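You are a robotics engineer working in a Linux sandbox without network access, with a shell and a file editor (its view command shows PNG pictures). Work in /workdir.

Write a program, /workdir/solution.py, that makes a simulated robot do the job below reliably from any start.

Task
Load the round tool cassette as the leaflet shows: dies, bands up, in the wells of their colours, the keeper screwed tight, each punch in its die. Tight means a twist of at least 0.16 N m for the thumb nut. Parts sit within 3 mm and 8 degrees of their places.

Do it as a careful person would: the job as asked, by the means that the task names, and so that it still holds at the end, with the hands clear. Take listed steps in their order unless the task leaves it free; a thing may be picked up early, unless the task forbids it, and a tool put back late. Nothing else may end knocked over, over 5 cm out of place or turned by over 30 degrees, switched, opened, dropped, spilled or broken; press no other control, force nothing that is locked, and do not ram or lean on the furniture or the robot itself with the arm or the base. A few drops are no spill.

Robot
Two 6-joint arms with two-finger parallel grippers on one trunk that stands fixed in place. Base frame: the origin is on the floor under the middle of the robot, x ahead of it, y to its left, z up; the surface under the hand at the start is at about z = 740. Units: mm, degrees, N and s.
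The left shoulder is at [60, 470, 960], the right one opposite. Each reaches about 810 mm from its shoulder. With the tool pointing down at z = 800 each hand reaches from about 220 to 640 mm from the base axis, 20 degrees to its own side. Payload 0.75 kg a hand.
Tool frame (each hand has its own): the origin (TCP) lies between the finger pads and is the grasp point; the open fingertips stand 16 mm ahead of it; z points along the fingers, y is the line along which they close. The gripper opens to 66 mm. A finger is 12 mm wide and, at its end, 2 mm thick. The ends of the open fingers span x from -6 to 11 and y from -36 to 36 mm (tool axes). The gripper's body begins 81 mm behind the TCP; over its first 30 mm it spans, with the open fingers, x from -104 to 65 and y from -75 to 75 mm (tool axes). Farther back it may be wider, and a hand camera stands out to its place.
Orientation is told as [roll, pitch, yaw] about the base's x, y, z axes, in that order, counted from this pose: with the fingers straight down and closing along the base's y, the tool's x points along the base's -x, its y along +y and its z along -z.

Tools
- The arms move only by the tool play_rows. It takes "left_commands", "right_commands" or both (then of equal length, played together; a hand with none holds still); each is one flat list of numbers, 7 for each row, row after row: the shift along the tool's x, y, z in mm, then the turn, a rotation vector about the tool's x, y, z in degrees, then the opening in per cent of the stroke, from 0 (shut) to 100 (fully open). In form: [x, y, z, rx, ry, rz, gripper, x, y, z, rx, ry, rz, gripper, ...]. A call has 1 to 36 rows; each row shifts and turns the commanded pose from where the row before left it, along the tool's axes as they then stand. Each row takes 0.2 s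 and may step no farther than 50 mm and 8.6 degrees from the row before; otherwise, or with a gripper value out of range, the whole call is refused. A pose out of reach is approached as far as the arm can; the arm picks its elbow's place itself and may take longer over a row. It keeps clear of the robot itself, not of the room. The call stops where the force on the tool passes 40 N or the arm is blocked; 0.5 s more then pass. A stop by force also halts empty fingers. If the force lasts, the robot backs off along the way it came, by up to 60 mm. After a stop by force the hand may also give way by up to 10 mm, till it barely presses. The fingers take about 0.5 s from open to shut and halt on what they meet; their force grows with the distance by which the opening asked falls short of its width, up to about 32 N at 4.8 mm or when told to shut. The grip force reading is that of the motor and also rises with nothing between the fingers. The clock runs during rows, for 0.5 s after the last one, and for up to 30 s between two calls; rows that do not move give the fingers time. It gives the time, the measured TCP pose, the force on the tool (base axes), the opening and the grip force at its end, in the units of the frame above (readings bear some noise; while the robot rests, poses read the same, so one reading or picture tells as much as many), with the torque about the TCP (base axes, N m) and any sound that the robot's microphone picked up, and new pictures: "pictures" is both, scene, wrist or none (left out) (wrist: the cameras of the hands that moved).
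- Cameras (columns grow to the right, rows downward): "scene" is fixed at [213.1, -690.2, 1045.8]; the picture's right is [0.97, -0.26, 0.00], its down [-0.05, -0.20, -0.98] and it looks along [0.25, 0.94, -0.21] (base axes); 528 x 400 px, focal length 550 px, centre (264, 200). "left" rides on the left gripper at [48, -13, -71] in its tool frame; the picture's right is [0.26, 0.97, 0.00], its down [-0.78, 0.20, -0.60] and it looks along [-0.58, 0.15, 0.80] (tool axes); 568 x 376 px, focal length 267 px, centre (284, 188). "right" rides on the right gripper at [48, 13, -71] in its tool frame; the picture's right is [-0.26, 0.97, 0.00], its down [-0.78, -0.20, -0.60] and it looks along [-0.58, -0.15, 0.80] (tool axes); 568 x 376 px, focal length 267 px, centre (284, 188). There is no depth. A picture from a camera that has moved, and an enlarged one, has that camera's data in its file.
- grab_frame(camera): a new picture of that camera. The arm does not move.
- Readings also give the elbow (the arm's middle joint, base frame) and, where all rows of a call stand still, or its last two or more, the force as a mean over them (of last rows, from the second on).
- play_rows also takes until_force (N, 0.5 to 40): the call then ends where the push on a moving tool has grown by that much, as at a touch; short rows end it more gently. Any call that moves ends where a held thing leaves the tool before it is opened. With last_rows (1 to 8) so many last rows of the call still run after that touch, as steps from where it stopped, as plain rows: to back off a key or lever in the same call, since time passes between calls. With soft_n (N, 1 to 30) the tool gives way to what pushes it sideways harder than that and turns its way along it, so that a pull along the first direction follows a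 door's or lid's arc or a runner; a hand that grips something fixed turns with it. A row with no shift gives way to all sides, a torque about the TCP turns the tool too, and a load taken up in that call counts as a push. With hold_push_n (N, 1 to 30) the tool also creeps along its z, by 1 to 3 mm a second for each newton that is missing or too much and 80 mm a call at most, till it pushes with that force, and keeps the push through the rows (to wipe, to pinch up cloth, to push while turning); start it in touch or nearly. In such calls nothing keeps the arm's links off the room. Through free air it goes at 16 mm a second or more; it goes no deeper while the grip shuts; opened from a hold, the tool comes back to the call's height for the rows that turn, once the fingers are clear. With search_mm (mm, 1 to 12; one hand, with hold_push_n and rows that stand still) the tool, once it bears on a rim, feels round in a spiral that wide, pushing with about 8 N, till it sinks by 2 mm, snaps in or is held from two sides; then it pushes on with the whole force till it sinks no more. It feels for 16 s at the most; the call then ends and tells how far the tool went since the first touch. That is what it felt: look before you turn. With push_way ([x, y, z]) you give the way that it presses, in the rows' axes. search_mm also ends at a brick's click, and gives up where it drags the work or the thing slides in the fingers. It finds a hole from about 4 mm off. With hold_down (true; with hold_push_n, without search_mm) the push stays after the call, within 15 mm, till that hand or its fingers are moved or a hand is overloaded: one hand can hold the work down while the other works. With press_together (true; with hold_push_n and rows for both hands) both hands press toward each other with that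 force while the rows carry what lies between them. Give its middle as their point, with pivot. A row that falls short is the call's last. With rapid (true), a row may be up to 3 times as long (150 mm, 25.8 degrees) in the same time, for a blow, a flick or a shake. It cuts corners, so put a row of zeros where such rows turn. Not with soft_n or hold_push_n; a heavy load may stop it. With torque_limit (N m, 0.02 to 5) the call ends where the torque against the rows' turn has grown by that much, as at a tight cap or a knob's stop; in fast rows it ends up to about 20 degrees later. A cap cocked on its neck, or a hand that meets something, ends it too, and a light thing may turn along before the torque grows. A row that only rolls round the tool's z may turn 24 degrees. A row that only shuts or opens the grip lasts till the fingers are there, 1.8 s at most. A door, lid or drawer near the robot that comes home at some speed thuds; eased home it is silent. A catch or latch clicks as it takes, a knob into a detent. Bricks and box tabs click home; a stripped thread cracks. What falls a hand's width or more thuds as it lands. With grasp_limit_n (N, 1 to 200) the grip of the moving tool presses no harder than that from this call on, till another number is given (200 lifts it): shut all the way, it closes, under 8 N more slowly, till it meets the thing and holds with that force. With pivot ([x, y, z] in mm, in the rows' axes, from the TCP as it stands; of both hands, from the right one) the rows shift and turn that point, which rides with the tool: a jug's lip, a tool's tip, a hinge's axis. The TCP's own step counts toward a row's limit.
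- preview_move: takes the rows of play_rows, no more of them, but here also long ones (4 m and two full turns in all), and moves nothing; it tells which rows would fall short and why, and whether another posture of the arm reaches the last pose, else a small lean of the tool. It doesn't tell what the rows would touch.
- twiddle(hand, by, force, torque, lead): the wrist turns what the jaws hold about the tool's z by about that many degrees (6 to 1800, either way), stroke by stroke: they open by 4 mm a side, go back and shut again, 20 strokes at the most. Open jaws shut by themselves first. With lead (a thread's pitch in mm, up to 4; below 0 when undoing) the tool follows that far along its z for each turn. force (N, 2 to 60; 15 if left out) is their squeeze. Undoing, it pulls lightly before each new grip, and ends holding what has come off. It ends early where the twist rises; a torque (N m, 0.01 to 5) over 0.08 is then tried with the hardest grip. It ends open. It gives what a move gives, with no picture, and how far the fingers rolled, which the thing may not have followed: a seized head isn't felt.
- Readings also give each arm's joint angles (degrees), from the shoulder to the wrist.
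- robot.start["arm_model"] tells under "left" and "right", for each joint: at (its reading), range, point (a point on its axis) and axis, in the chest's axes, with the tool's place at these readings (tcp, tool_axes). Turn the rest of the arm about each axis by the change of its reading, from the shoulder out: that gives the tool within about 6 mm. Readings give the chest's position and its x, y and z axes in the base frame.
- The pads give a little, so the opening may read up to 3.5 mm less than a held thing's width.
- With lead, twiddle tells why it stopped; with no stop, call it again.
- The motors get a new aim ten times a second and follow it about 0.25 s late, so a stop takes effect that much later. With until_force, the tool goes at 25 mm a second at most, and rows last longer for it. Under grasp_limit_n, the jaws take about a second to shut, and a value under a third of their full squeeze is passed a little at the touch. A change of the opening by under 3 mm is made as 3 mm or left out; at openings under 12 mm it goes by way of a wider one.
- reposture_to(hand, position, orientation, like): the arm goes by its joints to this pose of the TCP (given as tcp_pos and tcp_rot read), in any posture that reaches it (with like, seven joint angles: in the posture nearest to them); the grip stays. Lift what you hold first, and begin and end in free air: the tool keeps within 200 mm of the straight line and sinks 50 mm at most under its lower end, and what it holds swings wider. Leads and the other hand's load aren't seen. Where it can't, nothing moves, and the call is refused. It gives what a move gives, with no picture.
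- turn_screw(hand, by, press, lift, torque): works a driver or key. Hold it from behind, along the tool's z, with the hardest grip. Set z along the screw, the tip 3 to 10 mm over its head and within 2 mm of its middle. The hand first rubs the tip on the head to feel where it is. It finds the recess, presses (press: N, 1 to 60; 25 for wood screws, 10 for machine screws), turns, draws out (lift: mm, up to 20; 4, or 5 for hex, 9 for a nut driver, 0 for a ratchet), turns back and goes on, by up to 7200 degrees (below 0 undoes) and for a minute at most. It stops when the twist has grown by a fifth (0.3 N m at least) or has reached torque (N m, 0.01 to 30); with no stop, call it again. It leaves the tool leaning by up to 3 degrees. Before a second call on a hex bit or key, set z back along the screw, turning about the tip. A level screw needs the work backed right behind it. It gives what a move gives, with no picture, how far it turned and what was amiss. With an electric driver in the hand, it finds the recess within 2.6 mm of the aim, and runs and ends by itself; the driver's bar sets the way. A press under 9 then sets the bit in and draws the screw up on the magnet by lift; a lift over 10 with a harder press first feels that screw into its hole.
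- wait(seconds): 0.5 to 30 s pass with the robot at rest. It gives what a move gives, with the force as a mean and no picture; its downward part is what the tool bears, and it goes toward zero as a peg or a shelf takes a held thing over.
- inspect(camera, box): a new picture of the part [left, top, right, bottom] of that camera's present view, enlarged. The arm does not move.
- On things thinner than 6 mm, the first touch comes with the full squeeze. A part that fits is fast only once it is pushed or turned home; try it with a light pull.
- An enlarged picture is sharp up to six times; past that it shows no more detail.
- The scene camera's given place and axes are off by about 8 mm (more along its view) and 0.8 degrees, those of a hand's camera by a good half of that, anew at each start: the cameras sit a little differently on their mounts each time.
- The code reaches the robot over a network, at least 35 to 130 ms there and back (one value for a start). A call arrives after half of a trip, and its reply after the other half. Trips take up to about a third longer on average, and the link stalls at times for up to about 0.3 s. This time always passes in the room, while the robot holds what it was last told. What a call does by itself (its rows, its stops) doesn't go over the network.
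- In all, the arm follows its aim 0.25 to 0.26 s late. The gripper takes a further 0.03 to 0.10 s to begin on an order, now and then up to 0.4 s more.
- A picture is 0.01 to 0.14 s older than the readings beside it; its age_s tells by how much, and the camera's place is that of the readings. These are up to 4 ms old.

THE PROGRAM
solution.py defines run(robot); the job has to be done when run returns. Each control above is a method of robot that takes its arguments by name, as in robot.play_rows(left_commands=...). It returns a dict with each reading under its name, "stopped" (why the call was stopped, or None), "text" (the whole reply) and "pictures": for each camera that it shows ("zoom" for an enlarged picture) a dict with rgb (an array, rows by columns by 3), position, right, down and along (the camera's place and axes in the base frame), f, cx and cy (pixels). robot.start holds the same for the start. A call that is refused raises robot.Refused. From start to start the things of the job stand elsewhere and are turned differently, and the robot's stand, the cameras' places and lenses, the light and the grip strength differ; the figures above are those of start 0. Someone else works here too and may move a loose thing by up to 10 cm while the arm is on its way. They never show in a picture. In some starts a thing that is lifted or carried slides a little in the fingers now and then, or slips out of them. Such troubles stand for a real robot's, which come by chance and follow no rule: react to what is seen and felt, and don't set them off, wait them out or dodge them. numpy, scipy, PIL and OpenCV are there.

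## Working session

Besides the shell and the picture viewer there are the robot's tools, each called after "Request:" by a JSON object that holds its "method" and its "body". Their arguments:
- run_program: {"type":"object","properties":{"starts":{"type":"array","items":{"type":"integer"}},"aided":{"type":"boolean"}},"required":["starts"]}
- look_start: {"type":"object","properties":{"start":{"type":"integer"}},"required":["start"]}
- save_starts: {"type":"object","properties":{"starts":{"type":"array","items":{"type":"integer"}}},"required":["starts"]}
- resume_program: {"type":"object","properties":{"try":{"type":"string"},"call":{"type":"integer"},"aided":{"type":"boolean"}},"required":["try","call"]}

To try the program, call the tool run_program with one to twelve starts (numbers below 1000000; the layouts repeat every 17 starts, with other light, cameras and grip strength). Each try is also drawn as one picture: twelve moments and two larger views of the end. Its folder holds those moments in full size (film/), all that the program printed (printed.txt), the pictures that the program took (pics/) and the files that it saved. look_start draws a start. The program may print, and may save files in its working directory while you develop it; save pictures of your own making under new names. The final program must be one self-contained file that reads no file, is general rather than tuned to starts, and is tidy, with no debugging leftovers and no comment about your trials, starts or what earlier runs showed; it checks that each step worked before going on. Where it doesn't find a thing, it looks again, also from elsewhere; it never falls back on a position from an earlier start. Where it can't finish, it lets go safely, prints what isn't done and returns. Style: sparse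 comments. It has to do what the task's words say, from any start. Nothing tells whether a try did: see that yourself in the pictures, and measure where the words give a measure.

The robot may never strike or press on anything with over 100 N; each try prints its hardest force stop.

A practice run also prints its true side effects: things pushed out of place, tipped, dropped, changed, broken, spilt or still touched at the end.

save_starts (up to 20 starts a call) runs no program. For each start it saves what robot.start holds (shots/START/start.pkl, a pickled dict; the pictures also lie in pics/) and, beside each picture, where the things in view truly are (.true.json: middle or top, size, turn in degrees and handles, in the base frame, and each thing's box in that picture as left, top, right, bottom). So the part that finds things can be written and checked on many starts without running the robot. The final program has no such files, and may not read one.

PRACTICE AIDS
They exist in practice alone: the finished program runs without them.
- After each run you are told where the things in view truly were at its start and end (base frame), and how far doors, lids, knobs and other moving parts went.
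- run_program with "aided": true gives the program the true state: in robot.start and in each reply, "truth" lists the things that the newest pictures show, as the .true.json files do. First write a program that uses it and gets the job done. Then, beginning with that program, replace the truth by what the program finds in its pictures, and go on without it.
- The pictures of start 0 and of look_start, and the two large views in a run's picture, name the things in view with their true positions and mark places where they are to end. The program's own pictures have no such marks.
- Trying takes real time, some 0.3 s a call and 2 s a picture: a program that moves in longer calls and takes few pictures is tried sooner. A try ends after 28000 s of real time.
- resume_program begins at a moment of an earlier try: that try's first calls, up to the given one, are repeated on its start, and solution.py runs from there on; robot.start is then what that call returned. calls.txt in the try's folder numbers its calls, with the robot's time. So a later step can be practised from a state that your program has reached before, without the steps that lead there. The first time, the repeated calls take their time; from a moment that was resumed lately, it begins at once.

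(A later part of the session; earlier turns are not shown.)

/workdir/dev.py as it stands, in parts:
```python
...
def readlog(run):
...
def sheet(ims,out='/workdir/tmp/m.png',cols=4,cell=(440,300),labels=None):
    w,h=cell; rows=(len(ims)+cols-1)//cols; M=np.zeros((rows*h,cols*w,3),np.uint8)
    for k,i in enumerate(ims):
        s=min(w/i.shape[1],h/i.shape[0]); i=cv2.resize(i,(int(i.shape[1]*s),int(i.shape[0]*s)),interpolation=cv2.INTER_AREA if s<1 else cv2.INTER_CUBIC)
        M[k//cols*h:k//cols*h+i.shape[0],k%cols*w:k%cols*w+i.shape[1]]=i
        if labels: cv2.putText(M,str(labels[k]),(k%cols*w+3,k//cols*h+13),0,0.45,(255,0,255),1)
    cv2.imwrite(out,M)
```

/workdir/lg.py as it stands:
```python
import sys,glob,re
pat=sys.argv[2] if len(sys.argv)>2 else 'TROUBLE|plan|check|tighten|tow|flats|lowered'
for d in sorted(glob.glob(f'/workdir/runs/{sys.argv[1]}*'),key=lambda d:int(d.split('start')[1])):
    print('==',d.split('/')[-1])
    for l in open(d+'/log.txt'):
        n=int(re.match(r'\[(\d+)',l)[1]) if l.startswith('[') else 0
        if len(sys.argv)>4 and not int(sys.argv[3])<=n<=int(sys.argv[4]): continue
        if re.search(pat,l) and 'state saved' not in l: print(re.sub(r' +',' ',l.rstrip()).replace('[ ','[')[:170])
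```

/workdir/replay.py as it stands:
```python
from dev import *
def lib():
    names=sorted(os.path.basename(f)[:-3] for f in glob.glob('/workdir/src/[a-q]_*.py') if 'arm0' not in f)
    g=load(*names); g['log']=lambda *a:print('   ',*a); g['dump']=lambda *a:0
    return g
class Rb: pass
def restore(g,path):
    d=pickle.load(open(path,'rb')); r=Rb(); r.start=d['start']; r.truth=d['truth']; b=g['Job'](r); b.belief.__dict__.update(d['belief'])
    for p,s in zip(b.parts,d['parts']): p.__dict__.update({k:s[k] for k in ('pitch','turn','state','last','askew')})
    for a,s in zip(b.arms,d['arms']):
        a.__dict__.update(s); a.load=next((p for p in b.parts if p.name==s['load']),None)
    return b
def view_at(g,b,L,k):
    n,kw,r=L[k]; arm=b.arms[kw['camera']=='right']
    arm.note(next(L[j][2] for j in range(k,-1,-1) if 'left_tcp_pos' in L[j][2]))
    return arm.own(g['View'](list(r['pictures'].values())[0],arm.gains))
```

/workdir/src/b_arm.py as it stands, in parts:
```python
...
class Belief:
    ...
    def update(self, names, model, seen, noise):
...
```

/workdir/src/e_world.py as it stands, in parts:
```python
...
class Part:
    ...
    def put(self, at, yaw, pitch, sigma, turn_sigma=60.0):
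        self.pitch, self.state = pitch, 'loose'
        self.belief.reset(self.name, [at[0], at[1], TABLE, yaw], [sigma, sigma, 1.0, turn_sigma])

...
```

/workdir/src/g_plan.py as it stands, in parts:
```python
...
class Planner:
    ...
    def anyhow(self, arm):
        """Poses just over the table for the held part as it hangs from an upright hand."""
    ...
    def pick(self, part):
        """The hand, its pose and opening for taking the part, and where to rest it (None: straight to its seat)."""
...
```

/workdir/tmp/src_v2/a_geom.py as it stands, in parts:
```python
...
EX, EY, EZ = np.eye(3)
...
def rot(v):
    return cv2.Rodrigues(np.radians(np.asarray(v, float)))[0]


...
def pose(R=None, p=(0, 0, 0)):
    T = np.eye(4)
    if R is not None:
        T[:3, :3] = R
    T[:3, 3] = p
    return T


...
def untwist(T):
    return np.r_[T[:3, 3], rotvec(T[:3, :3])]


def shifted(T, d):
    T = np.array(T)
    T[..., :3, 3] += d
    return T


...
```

```bash
cd /workdir && cat > t26.py <<'E'
from replay import *
g=lib(); globals().update(g)
b=restore(g,'runs/017_start13/state_211.pkl'); print(b.planner.pick(b.nut)[2:])
b=restore(g,sorted(glob.glob('runs/017_start1/state_*.pkl'))[-1]); arm=[a for a in b.arms if a.load][0]
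print(untwist(arm.grasp))
for rest in b.planner.places(b.nut)[:3]+b.planner.anyhow(arm):
    places=[rest@pose(rot(EZ*a)) for a in range(0,360,10)]
    print(untwist(rest), b.planner.put(arm,shifted(places,3*EZ)))
E
python t26.py; python t13.py 2>&1 | cut -c1-220
```

```text
    plan nut left cost 4.0 lean -9 yaw 171 open 52.0 rest None
(52.0, None)
[  0.07  -0.38  15.24 -89.17 155.15   2.24]
[300.   0. 740.   0.   0.   0.] 0
[270. -45. 740.   0.   0.   0.] 0
[270. 285. 740.   0.   0.   0.] None
[300.31  -0.24 739.96  -0.68  -1.63   3.16] 0
[270.31 -45.24 739.96  -0.67  -1.63   3.91] 0
[270.35 284.83 739.96  -0.52  -1.69  14.67] None
0 rdi:l2.1/-10 ydi:l0.0/0 bdi:l0.3/5 kke:l2.2/15 nnu:r5.4/-15R0 ypu:l1.9/15 rpu:l0.0/0 bpu:r4.7/30 8.1
1 rdi:l0.1/0 ydi:l2.9/15 bdi:l0.0/0 kke:l0.0/0 nnu:r2.5/0R0 ypu:l0.4/5 rpu:r6.1/0R0 bpu:l0.4/10 7.7
2 rdi:l0.2/0 ydi:l0.0/0 bdi:l0.2/0 kke:l0.7/10 nnu:l0.0/0 ypu:l2.4/20 rpu:l1.0/15 bpu:r4.5/30 8.3
3 rdi:l0.3/0 ydi:l0.1/0 bdi:l0.1/0 kke:l1.6/10 nnu:l4.8/-15R0 ypu:l0.4/0 rpu:r6.2/0R0 bpu:r6.1/0R0 7.0
4 rdi:l1.2/15 ydi:l0.0/0 bdi:l0.1/0 kke:l1.1/10 nnu:l0.0/0 ypu:r6.2/5R0 rpu:l1.3/15 bpu:l1.0/-5 7.8
5 rdi:l2.5/15 ydi:l1.9/20 bdi:r2.9/25 kke:r3.8/0R0 TOW[-23.  19.]left nnu:l0.4/0 ypu:r31.2/40R90 rpu:l6.0/35 bpu:l0.6/10 8.2
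6 rdi:l2.9/20 ydi:l0.1/0 bdi:l3.1/25 kke:l3.7/20 nnu:l0.9/0 ypu:l0.1/0 rpu:l1.2/15 bpu:r3.3/25 6.4
7 rdi:l0.1/0 ydi:l0.0/0 bdi:l0.3/0 kke:l1.2/10 nnu:l0.0/0 ypu:l0.7/10 rpu:l0.1/5 bpu:l2.3/20 7.1
8 rdi:l0.2/0 ydi:l0.5/5 bdi:l0.2/0 kke:r0.9/10 nnu:l0.1/0 ypu:r5.0/20 rpu:l0.1/0 bpu:r1.5/20 7.2
9 rdi:l0.3/0 ydi:l2.8/25 bdi:l4.3/20 kke:r0.0/0 nnu:r0.2/0 ypu:l7.0/0R0 rpu:r5.8/30 bpu:l1.1/15 9.5
10 rdi:l0.1/0 ydi:l0.3/5 bdi:l0.4/10 kke:r2.5/0R0 nnu:r2.9/10R0 ypu:l5.7/30 rpu:l1.9/15 bpu:l0.1/5 7.5
11 rdi:l0.1/0 ydi:l0.3/0 bdi:l0.1/0 kke:l4.6/20 nnu:l4.0/10R0 ypu:r11.4/35R0 rpu:r3.1/25 bpu:l0.0/0 7.6
12 rdi:l0.4/5 ydi:l1.3/-5 bdi:l0.0/0 kke:r2.6/0R0 nnu:l0.1/0 ypu:l2.0/10 rpu:l0.4/10 bpu:r7.4/20R0 6.4
13 rdi:l1.4/20 ydi:l4.6/30 bdi:l2.5/15 kke:r4.6/0R0 TOW[-54.  45.]left nnu:l0.5/0 ypu:l3.6/20 rpu:r7.4/20R0 bpu:r6.1/0R0 8.7
14 rdi:l0.1/0 ydi:l2.3/20 bdi:l8.6/35 kke:r2.5/0R0 nnu:r2.5/0R0 ypu:r7.7/20R0 rpu:l2.2/20 bpu:r16.2/-30R0 9.3
15 rdi:l0.3/5 ydi:l2.0/15 bdi:l0.1/0 kke:r0.7/5 nnu:r7.4/20R0 ypu:r4.6/25 rpu:r1.5/20 bpu:r0.9/10 8.0
16 rdi:l0.9/10 ydi:l0.0/0 bdi:l0.0/0 kke:l9.3/30 nnu:l1.8/0 ypu:r6.3/0R0 rpu:r1.7/20 bpu:r6.5/35 8.0
```

Request:
{"method": "run_program", "body": {"starts": [3,13,5,14,1,9], "aided": true}}

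```text
start 3: the program ran to its end; ended at 610 s after 408 calls; force stops 0; side effects: none; picture: runs/020_start3/film.png
truly, at the start (base frame, mm): cassette base middle [484.0, 333.0, 769.0], turned 0.0 degrees; red upsetting die middle [301.0, 233.0, 753.0], turned -171.0 degrees; red upsetting punch middle [505.0, -184.0, 771.0], turned 100.0 degrees; yellow hexagon die middle [336.0, 141.0, 753.0], turned 47.0 degrees; yellow hexagon punch middle [426.0, 191.0, 771.0], turned -128.0 degrees; blue piercing die middle [486.0, 127.0, 753.0], turned -72.0 degrees; blue piercing punch middle [422.0, -117.0, 771.0], turned -150.0 degrees; keeper disc middle [452.0, 5.0, 748.0], turned -75.0 degrees; thumb nut middle [559.0, 148.0, 748.0], turned 147.0 degrees; carbide segment middle [395.0, -287.0, 754.0], turned 110.0 degrees; punch stand middle [560.0, -35.0, 752.0], turned -90.0 degrees; carbide segment middle [460.0, -287.0, 754.0], turned -110.0 degrees; carbide segment middle [395.0, -345.0, 754.0], turned -10.0 degrees; carbide segment middle [525.0, -287.0, 754.0], turned 40.0 degrees; carbide segment middle [460.0, -345.0, 754.0], turned 10.0 degrees; carbide segment middle [525.0, -345.0, 754.0], turned 175.0 degrees
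truly, at the end (base frame, mm): cassette base middle [481.0, 334.0, 769.0], turned -1.0 degrees; red upsetting die middle [482.0, 367.0, 759.0], turned 172.0 degrees; red upsetting punch middle [482.0, 367.0, 787.0], turned 100.0 degrees; yellow hexagon die middle [452.0, 318.0, 759.0], turned 89.0 degrees; yellow hexagon punch middle [452.0, 318.0, 787.0], turned -92.0 degrees; blue piercing die middle [509.0, 316.0, 759.0], turned -91.0 degrees; blue piercing punch middle [509.0, 316.0, 787.0], turned -108.0 degrees; keeper disc middle [480.0, 333.0, 780.0], turned -2.0 degrees; thumb nut middle [481.0, 334.0, 797.0], turned -34.0 degrees; carbide segment middle [395.0, -345.0, 754.0], turned -10.0 degrees; carbide segment middle [395.0, -287.0, 754.0], turned 110.0 degrees; flanged casing middle [465.0, -470.0, 757.0], turned -90.0 degrees; carbide segment middle [460.0, -345.0, 754.0], turned 10.0 degrees; carbide segment middle [460.0, -287.0, 754.0], turned -110.0 degrees; clamp ring middle [465.0, -595.0, 748.0], turned -70.0 degrees; carbide segment middle [525.0, -345.0, 754.0], turned 175.0 degrees
The cassette is loaded.

start 13: the program ran to its end; ended at 662 s after 452 calls; force stops 0; side effects: none; picture: runs/020_start13/film.png
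truly, at the start (base frame, mm): cassette base middle [555.0, 68.0, 769.0], turned 110.0 degrees; red upsetting die middle [406.0, 63.0, 753.0], turned -155.0 degrees; red upsetting punch middle [565.0, -253.0, 771.0], turned -66.0 degrees; yellow hexagon die middle [290.0, 74.0, 753.0], turned 132.0 degrees; yellow hexagon punch middle [367.0, -102.0, 771.0], turned -19.0 degrees; blue piercing die middle [350.0, 300.0, 753.0], turned -161.0 degrees; blue piercing punch middle [498.0, -173.0, 771.0], turned -111.0 degrees; keeper disc middle [366.0, -192.0, 748.0], turned -173.0 degrees; thumb nut middle [372.0, 202.0, 748.0], turned 122.0 degrees; punch stand middle [560.0, -135.0, 752.0], turned -90.0 degrees; carbide segment middle [395.0, -387.0, 754.0], turned 110.0 degrees; carbide segment middle [460.0, -387.0, 754.0], turned -110.0 degrees; carbide segment middle [395.0, -445.0, 754.0], turned -10.0 degrees; carbide segment middle [525.0, -387.0, 754.0], turned 40.0 degrees
truly, at the end (base frame, mm): cassette base middle [514.0, 102.0, 769.0], turned 109.0 degrees; red upsetting die middle [483.0, 92.0, 759.0], turned -153.0 degrees; red upsetting punch middle [483.0, 92.0, 787.0], turned -78.0 degrees; yellow hexagon die middle [540.0, 81.0, 759.0], turned 79.0 degrees; yellow hexagon punch middle [539.0, 81.0, 787.0], turned 19.0 degrees; blue piercing die middle [521.0, 135.0, 759.0], turned 89.0 degrees; blue piercing punch middle [521.0, 135.0, 787.0], turned -91.0 degrees; keeper disc middle [514.0, 103.0, 780.0], turned -131.0 degrees; thumb nut middle [514.0, 102.0, 797.0], turned 177.0 degrees; carbide segment middle [395.0, -445.0, 754.0], turned -10.0 degrees; carbide segment middle [395.0, -387.0, 754.0], turned 110.0 degrees; carbide segment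 middle [460.0, -445.0, 754.0], turned 10.0 degrees; carbide segment middle [460.0, -387.0, 754.0], turned -110.0 degrees; flanged casing middle [465.0, -570.0, 757.0], turned -90.0 degrees; carbide segment middle [525.0, -445.0, 754.0], turned 175.0 degrees; carbide segment middle [525.0, -387.0, 754.0], turned 40.0 degrees
the red die is not where it was
the left hand was stopped: stopped in row 5 (left hand): the held thing left the tool; the commanded pose is now the measured one
the red die is not seen where it was left
The cassette is loaded.

start 5: the program ran to its end; ended at 680 s after 456 calls; force stops 0; side effects: none; picture: runs/020_start5/film.png
truly, at the start (base frame, mm): cassette base middle [490.0, 58.0, 769.0], turned -91.0 degrees; red upsetting die middle [403.0, 274.0, 753.0], turned -59.0 degrees; red upsetting punch middle [535.0, -35.0, 771.0], turned 68.0 degrees; yellow hexagon die middle [547.0, 220.0, 753.0], turned 98.0 degrees; yellow hexagon punch middle [635.0, -66.0, 749.0], turned 135.0 degrees; blue piercing die middle [321.0, 139.0, 753.0], turned -144.0 degrees; blue piercing punch middle [527.0, 151.0, 771.0], turned -65.0 degrees; keeper disc middle [366.0, -212.0, 748.0], turned 141.0 degrees; thumb nut middle [333.0, 24.0, 748.0], turned 5.0 degrees; punch stand middle [601.0, -167.0, 752.0], turned -75.0 degrees; carbide segment middle [395.0, -387.0, 754.0], turned 110.0 degrees; carbide segment middle [460.0, -387.0, 754.0], turned -110.0 degrees; carbide segment middle [525.0, -387.0, 754.0], turned 40.0 degrees; carbide segment middle [395.0, -445.0, 754.0], turned -10.0 degrees
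truly, at the end (base frame, mm): cassette base middle [471.0, 77.0, 769.0], turned -91.0 degrees; red upsetting die middle [504.0, 77.0, 759.0], turned -15.0 degrees; red upsetting punch middle [535.0, -35.0, 771.0], turned 68.0 degrees; yellow hexagon die middle [455.0, 106.0, 759.0], turned 119.0 degrees; yellow hexagon punch middle [279.0, 18.0, 749.0], turned -119.0 degrees; blue piercing die middle [454.0, 49.0, 759.0], turned -156.0 degrees; blue piercing punch middle [527.0, 151.0, 771.0], turned -65.0 degrees; keeper disc middle [471.0, 77.0, 780.0], turned 150.0 degrees; thumb nut middle [471.0, 77.0, 797.0], turned 31.0 degrees; carbide segment middle [460.0, -445.0, 754.0], turned 10.0 degrees; carbide segment middle [395.0, -445.0, 754.0], turned -10.0 degrees; carbide segment middle [460.0, -387.0, 754.0], turned -110.0 degrees; carbide segment middle [395.0, -387.0, 754.0], turned 110.0 degrees; carbide segment middle [525.0, -445.0, 754.0], turned 175.0 degrees; flanged casing middle [465.0, -570.0, 757.0], turned -90.0 degrees; carbide segment middle [525.0, -387.0, 754.0], turned 40.0 degrees
the red die is not where it was
the fingers did not close on the yellow punch
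the fingers did not close on the yellow punch
the fingers did not close on the yellow punch
the fingers did not close on the yellow punch
the fingers did not close on the yellow punch
the fingers did not close on the yellow punch
the fingers did not close on the yellow punch
the fingers did not close on the yellow punch
the fingers did not close on the yellow punch
the fingers did not close on the yellow punch
the fingers did not close on the yellow punch
the fingers did not close on the yellow punch
the fingers did not close on the yellow punch
Not done: yellow punch, red punch, blue punch

start 14: the program ran to its end; ended at 576 s after 380 calls; force stops 0; side effects: none; picture: runs/020_start14/film.png
truly, at the start (base frame, mm): cassette base middle [430.0, 64.0, 769.0], turned 97.0 degrees; red upsetting die middle [303.0, 124.0, 753.0], turned 157.0 degrees; red upsetting punch middle [552.0, 54.0, 771.0], turned 16.0 degrees; yellow hexagon die middle [549.0, 212.0, 753.0], turned 72.0 degrees; yellow hexagon punch middle [583.0, -121.0, 771.0], turned -61.0 degrees; blue piercing die middle [606.0, 46.0, 753.0], turned -172.0 degrees; blue piercing punch middle [457.0, -135.0, 749.0], turned -117.0 degrees; keeper disc middle [344.0, -105.0, 748.0], turned -121.0 degrees; thumb nut middle [454.0, -249.0, 748.0], turned 77.0 degrees; carbide segment middle [345.0, -387.0, 754.0], turned 110.0 degrees; carbide segment middle [410.0, -387.0, 754.0], turned -110.0 degrees; punch stand middle [515.0, -129.0, 752.0], turned -96.0 degrees; carbide segment middle [475.0, -387.0, 754.0], turned 40.0 degrees; carbide segment middle [345.0, -445.0, 754.0], turned -10.0 degrees; carbide segment middle [410.0, -445.0, 754.0], turned 10.0 degrees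; carbide segment middle [475.0, -445.0, 754.0], turned 175.0 degrees
truly, at the end (base frame, mm): cassette base middle [424.0, 70.0, 769.0], turned 89.0 degrees; red upsetting die middle [391.0, 71.0, 759.0], turned -174.0 degrees; red upsetting punch middle [391.0, 71.0, 787.0], turned 24.0 degrees; yellow hexagon die middle [440.0, 42.0, 759.0], turned 59.0 degrees; yellow hexagon punch middle [440.0, 42.0, 787.0], turned -1.0 degrees; blue piercing die middle [440.0, 98.0, 759.0], turned 69.0 degrees; blue piercing punch middle [440.0, 98.0, 787.0], turned 139.0 degrees; keeper disc middle [424.0, 70.0, 780.0], turned -150.0 degrees; thumb nut middle [424.0, 70.0, 797.0], turned 122.0 degrees; carbide segment middle [345.0, -445.0, 754.0], turned -10.0 degrees; carbide segment middle [345.0, -387.0, 754.0], turned 110.0 degrees; carbide segment middle [410.0, -445.0, 754.0], turned 10.0 degrees; carbide segment middle [410.0, -387.0, 754.0], turned -110.0 degrees; flanged casing middle [415.0, -570.0, 757.0], turned -90.0 degrees; carbide segment middle [475.0, -445.0, 754.0], turned 175.0 degrees; carbide segment middle [475.0, -387.0, 754.0], turned 40.0 degrees
The cassette is loaded.

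start 1: the program ran to its end; ended at 645 s after 392 calls; force stops 0; side effects: none; picture: runs/020_start1/film.png
truly, at the start (base frame, mm): cassette base middle [362.0, 151.0, 769.0], turned -62.0 degrees; red upsetting die middle [466.0, 304.0, 753.0], turned -140.0 degrees; red upsetting punch middle [452.0, -100.0, 771.0], turned 144.0 degrees; yellow hexagon die middle [441.0, -35.0, 753.0], turned 95.0 degrees; yellow hexagon punch middle [535.0, 178.0, 771.0], turned -87.0 degrees; blue piercing die middle [370.0, 398.0, 753.0], turned 166.0 degrees; blue piercing punch middle [529.0, 111.0, 771.0], turned 139.0 degrees; keeper disc middle [318.0, -23.0, 748.0], turned -80.0 degrees; thumb nut middle [302.0, -129.0, 748.0], turned -54.0 degrees; punch stand middle [510.0, -35.0, 752.0], turned -90.0 degrees; carbide segment middle [345.0, -287.0, 754.0], turned 110.0 degrees; carbide segment middle [410.0, -287.0, 754.0], turned -110.0 degrees; leaflet middle [695.0, 188.0, 873.0], turned -92.0 degrees; carbide segment middle [475.0, -287.0, 754.0], turned 40.0 degrees; carbide segment middle [345.0, -345.0, 754.0], turned -10.0 degrees; carbide segment middle [410.0, -345.0, 754.0], turned 10.0 degrees
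truly, at the end (base frame, mm): cassette base middle [360.0, 153.0, 769.0], turned -64.0 degrees; red upsetting die middle [390.0, 168.0, 759.0], turned -119.0 degrees; red upsetting punch middle [390.0, 168.0, 787.0], turned -136.0 degrees; yellow hexagon die middle [333.0, 172.0, 759.0], turned 146.0 degrees; yellow hexagon punch middle [333.0, 172.0, 787.0], turned -95.0 degrees; blue piercing punch middle [529.0, 111.0, 771.0], turned 139.0 degrees; keeper disc middle [360.0, 153.0, 780.0], turned -64.0 degrees; thumb nut middle [360.0, 153.0, 797.0], turned -29.0 degrees; carbide segment middle [345.0, -345.0, 754.0], turned -10.0 degrees; flanged casing middle [415.0, -470.0, 757.0], turned -90.0 degrees; carbide segment middle [345.0, -287.0, 754.0], turned 110.0 degrees; carbide segment middle [410.0, -345.0, 754.0], turned 10.0 degrees; carbide segment middle [410.0, -287.0, 754.0], turned -110.0 degrees; clamp ring middle [415.0, -595.0, 748.0], turned -70.0 degrees; carbide segment middle [475.0, -345.0, 754.0], turned 175.0 degrees; carbide segment middle [475.0, -287.0, 754.0], turned 40.0 degrees
the blue punch is not where it was
the fingers did not close on the blue punch
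the blue punch is not seen where it was left
the fingers did not close on the blue punch
the fingers did not close on the blue punch
the fingers did not close on the blue punch
no hand can bring the blue punch to its place
no hand can bring the blue punch to its place
no hand can bring the blue punch to its place
no hand can bring the blue punch to its place
no hand can bring the blue punch to its place
no hand can bring the blue punch to its place
Not done: blue punch

start 9: the program ran to its end; ended at 294 s after 201 calls; force stops 0; side effects: none; picture: runs/020_start9/film.png
truly, at the start (base frame, mm): cassette base middle [350.0, -37.0, 769.0], turned 36.0 degrees; red upsetting die middle [511.0, 141.0, 753.0], turned 86.0 degrees; red upsetting punch middle [572.0, -12.0, 771.0], turned -166.0 degrees; yellow hexagon die middle [576.0, 137.0, 753.0], turned 60.0 degrees; yellow hexagon punch middle [450.0, 149.0, 771.0], turned 113.0 degrees; blue piercing die middle [516.0, 10.0, 753.0], turned 107.0 degrees; blue piercing punch middle [459.0, 47.0, 771.0], turned 166.0 degrees; keeper disc middle [311.0, -214.0, 748.0], turned -103.0 degrees; thumb nut middle [511.0, -345.0, 748.0], turned 149.0 degrees; punch stand middle [510.0, -185.0, 752.0], turned -90.0 degrees
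truly, at the end (base frame, mm): cassette base middle [350.0, -37.0, 769.0], turned 36.0 degrees; red upsetting die middle [330.0, -10.0, 759.0], turned 66.0 degrees; red upsetting punch middle [572.0, -12.0, 771.0], turned -166.0 degrees; yellow hexagon die middle [337.0, -68.0, 759.0], turned 6.0 degrees; yellow hexagon punch middle [450.0, 149.0, 771.0], turned 113.0 degrees; blue piercing die middle [383.0, -33.0, 759.0], turned 73.0 degrees; blue piercing punch middle [459.0, 47.0, 771.0], turned 166.0 degrees; keeper disc middle [350.0, -37.0, 780.0], turned -84.0 degrees; thumb nut middle [511.0, -345.0, 748.0], turned 149.0 degrees; carbide segment middle [345.0, -437.0, 754.0], turned 110.0 degrees; carbide segment middle [345.0, -495.0, 754.0], turned -10.0 degrees; carbide segment middle [410.0, -437.0, 754.0], turned -110.0 degrees; carbide segment middle [410.0, -495.0, 754.0], turned 10.0 degrees; carbide segment middle [475.0, -437.0, 754.0], turned 40.0 degrees; carbide segment middle [475.0, -495.0, 754.0], turned 175.0 degrees; flanged casing middle [415.0, -620.0, 757.0], turned -90.0 degrees
no hand can bring the nut to its place
no hand can bring the nut to its place
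no hand can bring the nut to its place
no hand can bring the nut to its place
no hand can bring the nut to its place
no hand can bring the nut to its place
no hand can bring the nut to its place
no hand can bring the nut to its place
no hand can bring the nut to its place
no hand can bring the nut to its place
no hand can bring the nut to its place
no hand can bring the nut to its place
no hand can bring the nut to its place
no hand can bring the nut to its place
Not done: nut, yellow punch, red punch, blue punch
```

```bash
cd /workdir && python lg.py 020_start5 'plan|TROUBLE|held|TRUTH yellow p|down|at grip|rummage|judge|check|fit yellow p' 255 345 | cut -c1-150; python lg.py 020 'tighten'
```

```text
== 020_start5
[256 370s] held nut 0.78 [0.39 -0.82 -2.1 -0.18 0.07 0.03] gap 40.2
[263 395s] held nut 0.78 [0.99 -0.53 -1.92 -0.24 -0.16 0.02] gap 40.2
[282 418s] check nut 0.74 [0.5 -0.02 -0.23 -0.25 -0.8 -0. ]
[282 418s] judge nut [0.5 -0.02 -0.23 -0.25 -0.8 -0. ] True
[282 418s] plan yellow punch right cost 28.3 lean 35 yaw 45 open 40.0 rest (array([300., 0., 749.]), 90)
[285 429s] fit yellow punch 90 0.65 miss [-2.01 3.73 -1.71 -0.1 0.87 0.15] surprise 3.9
[287 431s] fit yellow punch 90 0.65 miss [-1.57 0.35 -1.47 0.01 0.67 -0.06] surprise 3.0
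[288 433s] at grip [-0.34 -0.95 -0.45]
[291 436s] held yellow punch 0.72 [0.74 -0.16 3.76 -0.02 0.45 -0.01] gap 17.0
[293 441s] held yellow punch 0.77 [0.03 0.04 0.08 0.19 0.1 -0.09] gap 17.0
[295 445s] down [-2.06 -1.95 -0.61 0.17 -0.03 -0.51]
[299 449s] fit yellow punch 90 0.63 miss [-1.55 -0.14 -1.76 0.11 2.71 0.3 ] surprise 6.9
[299 449s] TRUTH yellow punch [279.0, 18.0, 749.0] -119.0 90 | believed loose 90 [276.39 16.03 748.78] 150
[299 449s] plan yellow punch right cost 15.9 lean -30 yaw 150 open 40.0 rest (array([300., 0., 740.]), 0)
[301 455s] fit yellow punch 90 0.6 miss [3.77 1.55 -0.68 0.68 -0.73 1.21] surprise 3.2
[303 456s] fit yellow punch 90 0.59 miss [1.28 0.17 -0.18 0.1 -0.39 0.15] surprise 1.6
[304 457s] at grip [-0.15 -0.79 -46. ]
[309 462s] TROUBLE the fingers did not close on the yellow punch
[311 466s] TRUTH yellow punch [279.0, 18.0, 749.0] -119.0 90 | believed loose 90 [275.13 16.19 749.82] 150
[311 466s] plan yellow punch right cost 15.8 lean -30 yaw 150 open 40.0 rest (array([300., 0., 740.]), 0)
[313 471s] fit yellow punch 90 0.61 miss [1.24 -0.04 -0.11 -0.03 -0.56 0.96] surprise 0.9
[315 472s] fit yellow punch 90 0.56 miss [0.2 0.04 -0.19 0.05 -0.31 0.76] surprise 0.8
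[316 474s] at grip [0.22 2.11 -45.18]
[321 480s] TROUBLE the fingers did not close on the yellow punch
[323 484s] TRUTH yellow punch [279.0, 18.0, 749.0] -119.0 90 | believed loose 90 [274.97 16.17 749.81] 150
[323 484s] plan yellow punch right cost 15.8 lean -30 yaw 150 open 40.0 rest (array([300., 0., 740.]), 0)
[325 488s] fit yellow punch 90 0.6 miss [0.6 -0.33 0.14 -0.03 -0.51 1.23] surprise 0.7
[327 490s] fit yellow punch 90 0.57 miss [-2.28 0.57 -0.55 0.05 0.41 -0.15] surprise 3.3
[328 491s] at grip [-0.82 2.5 -46.23]
[333 497s] TROUBLE the fingers did not close on the yellow punch
[335 501s] TRUTH yellow punch [279.0, 18.0, 749.0] -119.0 90 | believed loose 90 [274.86 16.23 749.7 ] 150
[335 501s] plan yellow punch right cost 15.8 lean -30 yaw 150 open 40.0 rest (array([300., 0., 740.]), 0)
[337 505s] fit yellow punch 90 0.6 miss [-1.02 -0.08 -0.25 -0.08 -0.02 0.24] surprise 0.6
[339 507s] fit yellow punch 90 0.57 miss [-0.44 0.55 0.03 0.01 0.34 -0.36] surprise 1.8
[340 508s] at grip [5.17 12.1 -45.78]
[345 513s] TROUBLE the fingers did not close on the yellow punch
== 020_start1
[233 376s] tighten [0.13 0.2 0.22 0.25 0.28 0.3 0.37 0.3 0.4 ] 0.2895373526962937 -76.66445830398516 29.0 33.4
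== 020_start3
[228 367s] tighten [0.22 0.25 0.21 0.3 0.19 0.24 0.28 0.21 0.22 0.2 ] 0.23189222834279097 -70.29327365297509 29.2 20.5
== 020_start5
[278 414s] tighten [0.19 0.26 0.29 0.38 0.3 0.34 0.35 0.33 0.35 0.36] 0.3296813310634403 -79.82028491114507 29.0 33.4
== 020_start9
== 020_start13
[346 514s] tighten [0.19 0.14 0.18 0.2 0.22 0.13 0.18 0.24 0.17 0.19] 0.18481658802159087 -80.90241255388064 29.1 21.3
== 020_start14
[252 390s] tighten [0.22 0.25 0.22 0.31 0.36 0.26 0.4 0.38 0.39] 0.32181356552846996 -70.77711095417082 29.1 32.7
```

```bash
cd /workdir && python lg.py 020_start1 'plan|TROUBLE|held|TRUTH blue p|down|at grip|rummage|judge|check|fit blue p|confirm' 300 392 | awk '/==/{p=($2=="020_start1")} p' | cut -c1-150 | head -48;  python lg.py 020_start9 'plan|TROUBLE|TRUTH nut|fit nut|confirm nut' 0 392 | head -14
```

```text
== 020_start1
[306 478s] check red punch 0.72 [-0.04 -0.4 0.9 -0.7 0.55 -0.02]
[306 478s] judge red punch [-0.04 -0.4 0.9 -0.7 0.55 -0.02] True
[306 478s] plan blue punch left cost 4.6 lean 25 yaw -23 open 40.0 rest None
[308 484s] fit blue punch 0 0.41 miss [16.34 2.82 -4.73 2.3 -2.03 2.58] surprise 20.6
[309 484s] fit blue punch 0 0.45 miss [15.55 2.81 -4.83 2.46 -1.39 1.8 ] surprise 18.5
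[309 484s] TROUBLE the blue punch is not where it was
[310 487s] TRUTH blue punch [529.0, 111.0, 771.0] 139.0 0 | believed lost 0 [0. 0. 31.] 0
[313 488s] confirm blue punch [(0.39, 0), (0.29, 90), (0.38, 90), (0.29, 180)] [661.75 189.04 740. 0. ]
[314 488s] confirm blue punch [(0.2, 0), (0.28, 90), (0.24, 90), (0.2, 180)] [625.98 172.26 740. 0. ]
[315 488s] confirm blue punch [(0.3, 0), (0.27, 90), (0.27, 90), (0.18, 180)] [652.24 336.2 740. 0. ]
[316 488s] rummage blue punch 0.63 [649.61 185.99 745.13 -4.84 9.21 -0.12] 4.9 True
[316 488s] judge blue punch [69.24 287.84 -11. -9.44 5.56 63.29] False
[316 488s] TRUTH blue punch [529.0, 111.0, 771.0] 139.0 0 | believed askew 0 [654.56 188.59 775.62] -152
[316 488s] plan blue punch left cost 6.6 lean 26 yaw -2 open 40.0 rest None
[318 497s] check blue punch 0.51 [-9.74 -8.43 3.15 -3.64 6.86 -11.02]
[318 497s] judge blue punch [60.59 297.8 -9.66 -4.92 -0.76 -100.01] False
[318 497s] plan blue punch left cost 4.7 lean 26 yaw -24 open 40.0 rest None
[320 502s] check blue punch 0.57 [7.6 8.67 2.36 5.11 -2.98 0.04]
[320 502s] judge blue punch [67.92 288.95 -7.15 -3.77 -7.39 -99.65] False
[320 502s] plan blue punch left cost 5.6 lean 25 yaw -13 open 40.0 rest None
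[322 507s] check blue punch 0.56 [-0.31 -3.29 2.08 -0.77 1.62 -0.32]
[322 507s] judge blue punch [64.68 290.06 -5.29 -2.91 -5.55 -100.03] False
[324 509s] check blue punch 0.53 [-2.56 1.14 4.37 0.25 1.63 -0.02]
[324 509s] judge blue punch [66.16 292.78 -1.13 -1.3 -4.57 -100.04] False
[325 511s] at grip [-3.95 1.49 -5.15]
[330 516s] TROUBLE the fingers did not close on the blue punch
[332 520s] TRUTH blue punch [529.0, 111.0, 771.0] 139.0 0 | believed askew 0 [654.1 192.68 785.92] -164
[332 520s] plan blue punch left cost 4.1 lean 24 yaw -24 open 40.0 rest None
[334 525s] check blue punch 0.37 [-2.71 1.14 15.61 -2.39 -7.65 -5.89]
[334 525s] TROUBLE the blue punch is not seen where it was left
[335 527s] TRUTH blue punch [529.0, 111.0, 771.0] 139.0 0 | believed lost 0 [0. 0. 31.] 0
[338 529s] confirm blue punch [(0.46, 0)] [694.85 184.6 740. 0. ]
[339 529s] confirm blue punch [(0.23, 0), (0.28, 90), (0.28, 90), (0.27, 180)] [659.61 166.64 740. 0. ]
[340 529s] confirm blue punch [(0.3, 0)] [691.92 330.33 740. 0. ]
[341 529s] rummage blue punch 0.51 [640.52 200.26 804.98 100.81 94.31 5.18] 13.7 False
[342 529s] rummage blue punch 0.61 [684.17 184.21 742.87 -2.08 8.91 -0.17] 2.6 True
[342 529s] judge blue punch [86.21 318. -13.25 -6.8 6.82 63.28] False
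[342 529s] TRUTH blue punch [529.0, 111.0, 771.0] 139.0 0 | believed askew 0 [688.97 185.32 773.48] -167
[342 529s] plan blue punch left cost 8.6 lean 32 yaw -17 open 40.0 rest None
[344 538s] check blue punch 0.54 [1.94 -1.06 10.26 2.8 6.4 -0.17]
[344 538s] judge blue punch [85.11 317.97 -2.82 -0.48 -4.48 -103.28] False
[344 538s] plan blue punch left cost 6.8 lean 34 yaw -17 open 40.0 rest None
[346 542s] check blue punch 0.55 [-3.09 1.42 -0.54 1.06 2.07 -0.19]
[346 542s] judge blue punch [87.23 320.61 -3.43 2.15 -3.97 -103.39] False
[348 544s] check blue punch 0.48 [1.6 -0.4 4.92 0.91 2.78 -0.26]
[348 544s] judge blue punch [86.16 319.29 1.47 5.32 -2.81 -103.52] False
[349 546s] at grip [-4.12 0.79 -9.64]
== 020_start9
[15 9s] confirm nut [(0.06, 0), (0.4, 90), (0.41, 90), (0.33, 180)] [495.69 126.91 740. 84. ]
[16 9s] confirm nut [(0.17, 0), (0.22, 90), (0.2, 90), (0.17, 180)] [341.09 -12.28 740. 0. ]
[29 22s] confirm nut [(0.52, 90), (0.63, 90)] [582.23 -36.17 740. 36. ]
[29 22s] fit nut 90 0.63 miss [1.24 2.26 0.31 2.62 -0.22 -0.03] surprise 0.8
[56 57s] TRUTH nut [511.0, -345.0, 748.0] 149.0 0 | believed loose 90 [588.64 -32.61 755.05] 38
[56 57s] plan red die left cost 0.3 lean 5 yaw -42 open 56.0 rest None
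[82 92s] plan yellow die left cost 2.4 lean 20 yaw -50 open 56.0 rest None
[103 118s] plan blue die right cost 4.2 lean 25 yaw 50 open 56.0 rest None
[160 202s] plan keeper right cost 0.0 lean 0 yaw 47 open 48.0 rest None
[185 237s] TROUBLE no hand can bring the nut to its place
[187 243s] TRUTH nut [511.0, -345.0, 748.0] 149.0 0 | believed loose 90 [589.11 -27.45 754.97] 38
[187 243s] TROUBLE no hand can bring the nut to its place
[188 247s] TRUTH nut [511.0, -345.0, 748.0] 149.0 0 | believed loose 90 [589.11 -27.45 754.97] 38
```

```bash
cd /workdir && python - <<'E'
from dev import *
L=readlog('020_start5')
for k in (302,304,305):
    print(k, L[k][0], ' | '.join(l for l in L[k][2]['text'].split('\n') if l.startswith('right') or not l.startswith(('left','chest')))[:900])
E
python lg.py 020_start1 'blue punch' 0 60 | awk '/==/{p=($2=="020_start1")} p'; python lg.py 020 'confirm' 0 70 | awk '/==/{print; next} {print}' | grep -v '(0\.[78][0-9]*, 0)' | cut -c1-130 | head -70
```

```text
302 play_rows clock: 456.1 | right_tcp_pos: [266.7, 30.0, 804.6] | right_tcp_rot: [-2.6, 28.6, 148.5] | right_force: [-0.8, -0.8, 7.7] | right_torque: [0.1, 0.65, 0.05] | right_finger_gap: 39.8 | right_finger_force: 0.1 | right_joint angles: [77.5, 53.5, 0.0, 58.2, -28.6, 77.3, -63.1] | right_elbow: [120.2, -200.0, 1089.8] | right hand out of reach, approached as far as the arm can: row 3 (row 3: the arm would meet the robot's body; short by 11.0 mm and 0.0 degrees) | right joints allow a turn about the tool's z of: [30.0, 0.0]
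304 play_rows clock: 457.1 | right_tcp_pos: [266.8, 30.2, 804.3] | right_tcp_rot: [-2.7, 28.5, 148.5] | right_force: [1.2, 4.8, 8.7] | right_torque: [0.27, 0.89, 0.06] | right_finger_gap: 39.8 | right_finger_force: 0.0 | right_joint angles: [77.5, 53.5, 0.0, 58.2, -28.6, 77.2, -63.1] | right_elbow: [120.2, -200.0, 1089.8] | right hand out of reach, approached as far as the arm can: row 1 (row 1: the arm would meet the robot's body; short by 4.0 mm and 0.0 degrees) | right joints allow a turn about the tool's z of: [30.0, 0.0]
305 play_rows clock: 458.1 | right_tcp_pos: [265.1, 27.7, 801.0] | right_tcp_rot: [-3.2, 27.0, 147.6] | right_force: [4.4, 25.5, 3.4] | right_torque: [0.0, 0.77, -0.57] | right_finger_gap: 39.8 | right_finger_force: 0.0 | right_joint angles: [77.1, 52.5, 0.0, 60.4, -27.5, 75.2, -62.2] | right_elbow: [120.8, -202.9, 1094.9] | right joints allow a turn about the tool's z of: [230.0, -110.0]
== 020_start1
[17 14s] confirm blue punch [(0.21, 0)] [608.51 184.32 740. 0. ]
[18 14s] confirm blue punch [(0.19, 0), (0.28, 90), (0.27, 90), (0.36, 180)] [666.02 190.61 740. 0. ]
[27 18s] confirm blue punch [(0.55, 0)] [669.22 191.14 740. 0. ]
[27 18s] fit blue punch 0 0.55 miss [-3.2 1.92 3.11 -0.36 -0.79 -21.38] surprise 1.7
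[39 35s] TRUTH blue punch [529.0, 111.0, 771.0] 139.0 0 | believed loose 0 [669.77 189.07 770.98] 18
== 020_start1
[16 14s] confirm nut [(0.13, 0), (0.18, 90), (0.22, 90), (0.15, 180)] [491.09 25.01 740. 0. ]
[17 14s] confirm blue punch [(0.21, 0)] [608.51 184.32 740. 0. ]
[18 14s] confirm blue punch [(0.19, 0), (0.28, 90), (0.27, 90), (0.36, 180)] [666.02 190.61 740. 0. ]
[21 18s] confirm yellow die [(0.19, 0), (0.22, 90), (0.27, 90), (0.25, 180)] [667.03 251.33 740. 80.86]
[22 18s] confirm nut [(0.26, 90), (0.44, 90)] [680.87 281.15 740. 288. ]
[23 18s] confirm nut [(0.34, 90), (0.31, 90)] [543.92 50.55 740. 216. ]
[24 18s] confirm red punch [(0.26, 0), (0.33, 90), (0.32, 90), (0.17, 180)] [656.11 331.37 740. 0. ]
[25 18s] confirm red punch [(0.25, 0)] [699.92 355.96 740. 0. ]
[26 18s] confirm red punch [(0.26, 0)] [671.15 337.87 740. 0. ]
[27 18s] confirm blue punch [(0.55, 0)] [669.22 191.14 740. 0. ]
[35 31s] confirm nut [(0.14, 0), (0.29, 90), (0.4, 90), (0.09, 180)] [472.51 -104.29 740. 96. ]
[36 31s] confirm red punch [(0.57, 0), (0.23, 180)] [453.3 -99.74 740. 0. ]
== 020_start3
[10 9s] confirm keeper [(0.0, 0), (0.0, 0)] [426.97 -6.27 740. 110. ]
[11 9s] confirm nut [(0.46, 90), (0.46, 90)] [432.27 185.95 740. 264. ]
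[15 14s] confirm blue die [(0.69, 0), (0.31, 180)] [472.68 123.45 740. 0. ]
[24 26s] confirm red die [(0.12, 0), (0.21, 90), (0.25, 90), (0.11, 180)] [524.46 -174.91 740. 228. ]
[25 26s] confirm red punch [(0.64, 0)] [503.49 -179.56 740. 0. ]
[28 29s] confirm blue punch [(0.56, 0)] [416.57 -110.5 740. 0. ]
== 020_start5
[8 8s] confirm red die [(0.67, 0), (0.19, 180)] [418.67 274.06 740. 0. ]
[10 8s] confirm yellow die [(0.11, 0), (0.16, 90), (0.22, 90), (0.15, 180)] [347.26 18.36 740. 156. ]
[11 8s] confirm blue die [(0.69, 0), (0.23, 90), (0.22, 90), (0.12, 180)] [320.53 135.04 740. 0. ]
[13 8s] confirm yellow punch [(0.15, 0)] [501.98 206.03 740. 0. ]
[18 13s] confirm yellow die [(0.57, 0), (0.08, 180)] [548.58 214.43 740. 6.8 ]
[24 24s] confirm stand [(0.5, 0), (0.46, 0)] [603.73 -157.92 740. 280. ]
[25 24s] confirm keeper [(0.11, 0), (0.11, 0)] [622.53 -130.92 740. 50. ]
[26 24s] confirm keeper [(0.12, 0), (0.13, 0)] [625.59 -196.92 740. 10. ]
[27 24s] confirm keeper [(0.11, 0), (0.12, 0)] [627.01 -130.01 740. 50. ]
[28 24s] confirm red punch [(0.59, 0)] [541.6 -24.21 740. 0. ]
[31 27s] confirm stand [(0.48, 0), (0.44, 0)] [595.99 -166.92 740. 280. ]
[33 27s] confirm yellow punch [(0.21, 90), (0.23, 90)] [494.19 71.1 740. 132. ]
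[46 46s] confirm stand [(0.6, 0), (0.52, 0)] [596.76 -164.02 740. 290. ]
[47 46s] confirm yellow punch [(0.68, 90), (0.68, 90)] [607.08 -87.24 740. 48. ]
[58 63s] confirm red die [(0.63, 0), (0.24, 180)] [462.95 235.48 740. 0. ]
== 020_start9
[8 9s] confirm red die [(0.15, 0), (0.2, 90), (0.27, 90), (0.14, 180)] [324.72 4.44 740. 300. ]
[9 9s] confirm red die [(0.23, 0), (0.2, 90), (0.27, 90), (0.17, 180)] [325.73 -2.12 740. 0. ]
[10 9s] confirm red die [(0.44, 0), (0.22, 90), (0.14, 90)] [523.44 132.3 740. 0. ]
[11 9s] confirm yellow die [(0.4, 0), (0.21, 90), (0.15, 90)] [524.4 132.72 740. 49.68]
[12 9s] confirm keeper [(0.21, 0), (0.2, 0)] [341.07 -11.37 740. 110. ]
[13 9s] confirm keeper [(0.13, 0), (0.12, 0)] [494.19 137.09 740. 50. ]
[14 9s] confirm keeper [(0.2, 0), (0.2, 0)] [340.65 -11.94 740. 110. ]
[15 9s] confirm nut [(0.06, 0), (0.4, 90), (0.41, 90), (0.33, 180)] [495.69 126.91 740. 84. ]
[16 9s] confirm nut [(0.17, 0), (0.22, 90), (0.2, 90), (0.17, 180)] [341.09 -12.28 740. 0. ]
[17 9s] confirm yellow punch [(0.64, 0), (0.31, 90), (0.32, 180)] [459.2 142.52 740. 0. ]
[18 9s] confirm red punch [(0.34, 90), (0.2, 90), (0.2, 180)] [431.82 152.87 740. 348. ]
[19 9s] confirm red punch [(0.14, 0), (0.2, 90), (0.21, 90)] [313.49 28.94 740. 0. ]
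[20 9s] confirm red punch [(0.15, 90), (0.19, 90)] [346.02 -8.98 740. 168. ]
[23 17s] confirm red die [(0.66, 0), (0.0, 90), (0.09, 90), (0.11, 180)] [501.48 143.55 740. 0. ]
[24 17s] confirm yellow die [(0.64, 0), (0.12, 90), (0.27, 90), (0.14, 180)] [572.14 139.51 740. 32. ]
[25 17s] confirm blue die [(0.09, 0), (0.3, 90), (0.26, 90), (0.07, 180)] [487.06 38.24 740. 216. ]
[29 22s] confirm nut [(0.52, 90), (0.63, 90)] [582.23 -36.17 740. 36. ]
[33 30s] confirm stand [(0.69, 0), (0.63, 0)] [522.63 -192.15 740. 270. ]
[34 30s] confirm blue die [(0.66, 0), (0.4, 180)] [519.37 4.71 740. 0. ]
[35 30s] confirm keeper [(0.22, 0), (0.23, 0)] [710.64 -226.4 740. 10. ]
[36 30s] confirm keeper [(0.23, 0), (0.24, 0)] [716.87 -227.07 740. 30. ]
[45 39s] confirm keeper [(0.69, 0), (0.69, 0)] [309.08 -214.15 740. 20. ]
[56 57s] confirm red punch [(0.67, 0)] [583.62 -12.15 740. 0. ]
== 020_start13
[8 8s] confirm red die [(0.12, 0), (0.15, 90), (0.15, 90), (0.08, 180)] [370.63 178.07 740. 0. ]
[10 8s] confirm blue die [(0.64, 0), (0.24, 180)] [339.64 298.3 740. 0. ]
[13 8s] confirm blue punch [(0.18, 0)] [496.79 110.44 740. 0. ]
[22 16s] confirm keeper [(0.25, 0), (0.26, 0)] [738.39 152.22 740. 30. ]
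[28 25s] confirm keeper [(0.27, 0), (0.25, 0)] [731.19 -110.45 740. 30. ]
[29 25s] confirm keeper [(0.24, 0), (0.24, 0)] [721.38 -115.46 740. 10. ]
[30 25s] confirm yellow punch [(0.24, 0), (0.28, 90), (0.28, 90), (0.24, 180)] [643.78 -84.39 740. 0. ]
[32 25s] confirm blue punch [(0.62, 0), (0.19, 180)] [489.12 -168.05 740. 0. ]
[36 30s] confirm yellow punch [(0.18, 0)] [646.23 -87.51 740. 0. ]
```

```bash
cd /workdir && python - <<'E'
from dev import *
fs=sorted(glob.glob('runs/020_start9/fit_029*'))+sorted(glob.glob('runs/020_start1/fit_30[89]*'))+sorted(glob.glob('runs/020_start1/fit_316*'))+sorted(glob.glob('runs/020_start5/fit_303*'))
ims=[cv2.imread(f) for f in fs]+[cv2.imread('runs/020_start1/film.png')[-420:]]
sheet(ims[:6],cols=3,cell=(480,340),labels=[f[5:] for f in fs])
E
```

```text
Traceback (most recent call last):
  File "<stdin>", line 4, in <module>
  File "/workdir/dev.py", line 32, in sheet
    if labels: cv2.putText(M,str(labels[k]),(k%cols*w+3,k//cols*h+13),0,0.45,(255,0,255),1)
                                 ~~~~~~^^^
IndexError: list index out of range
```

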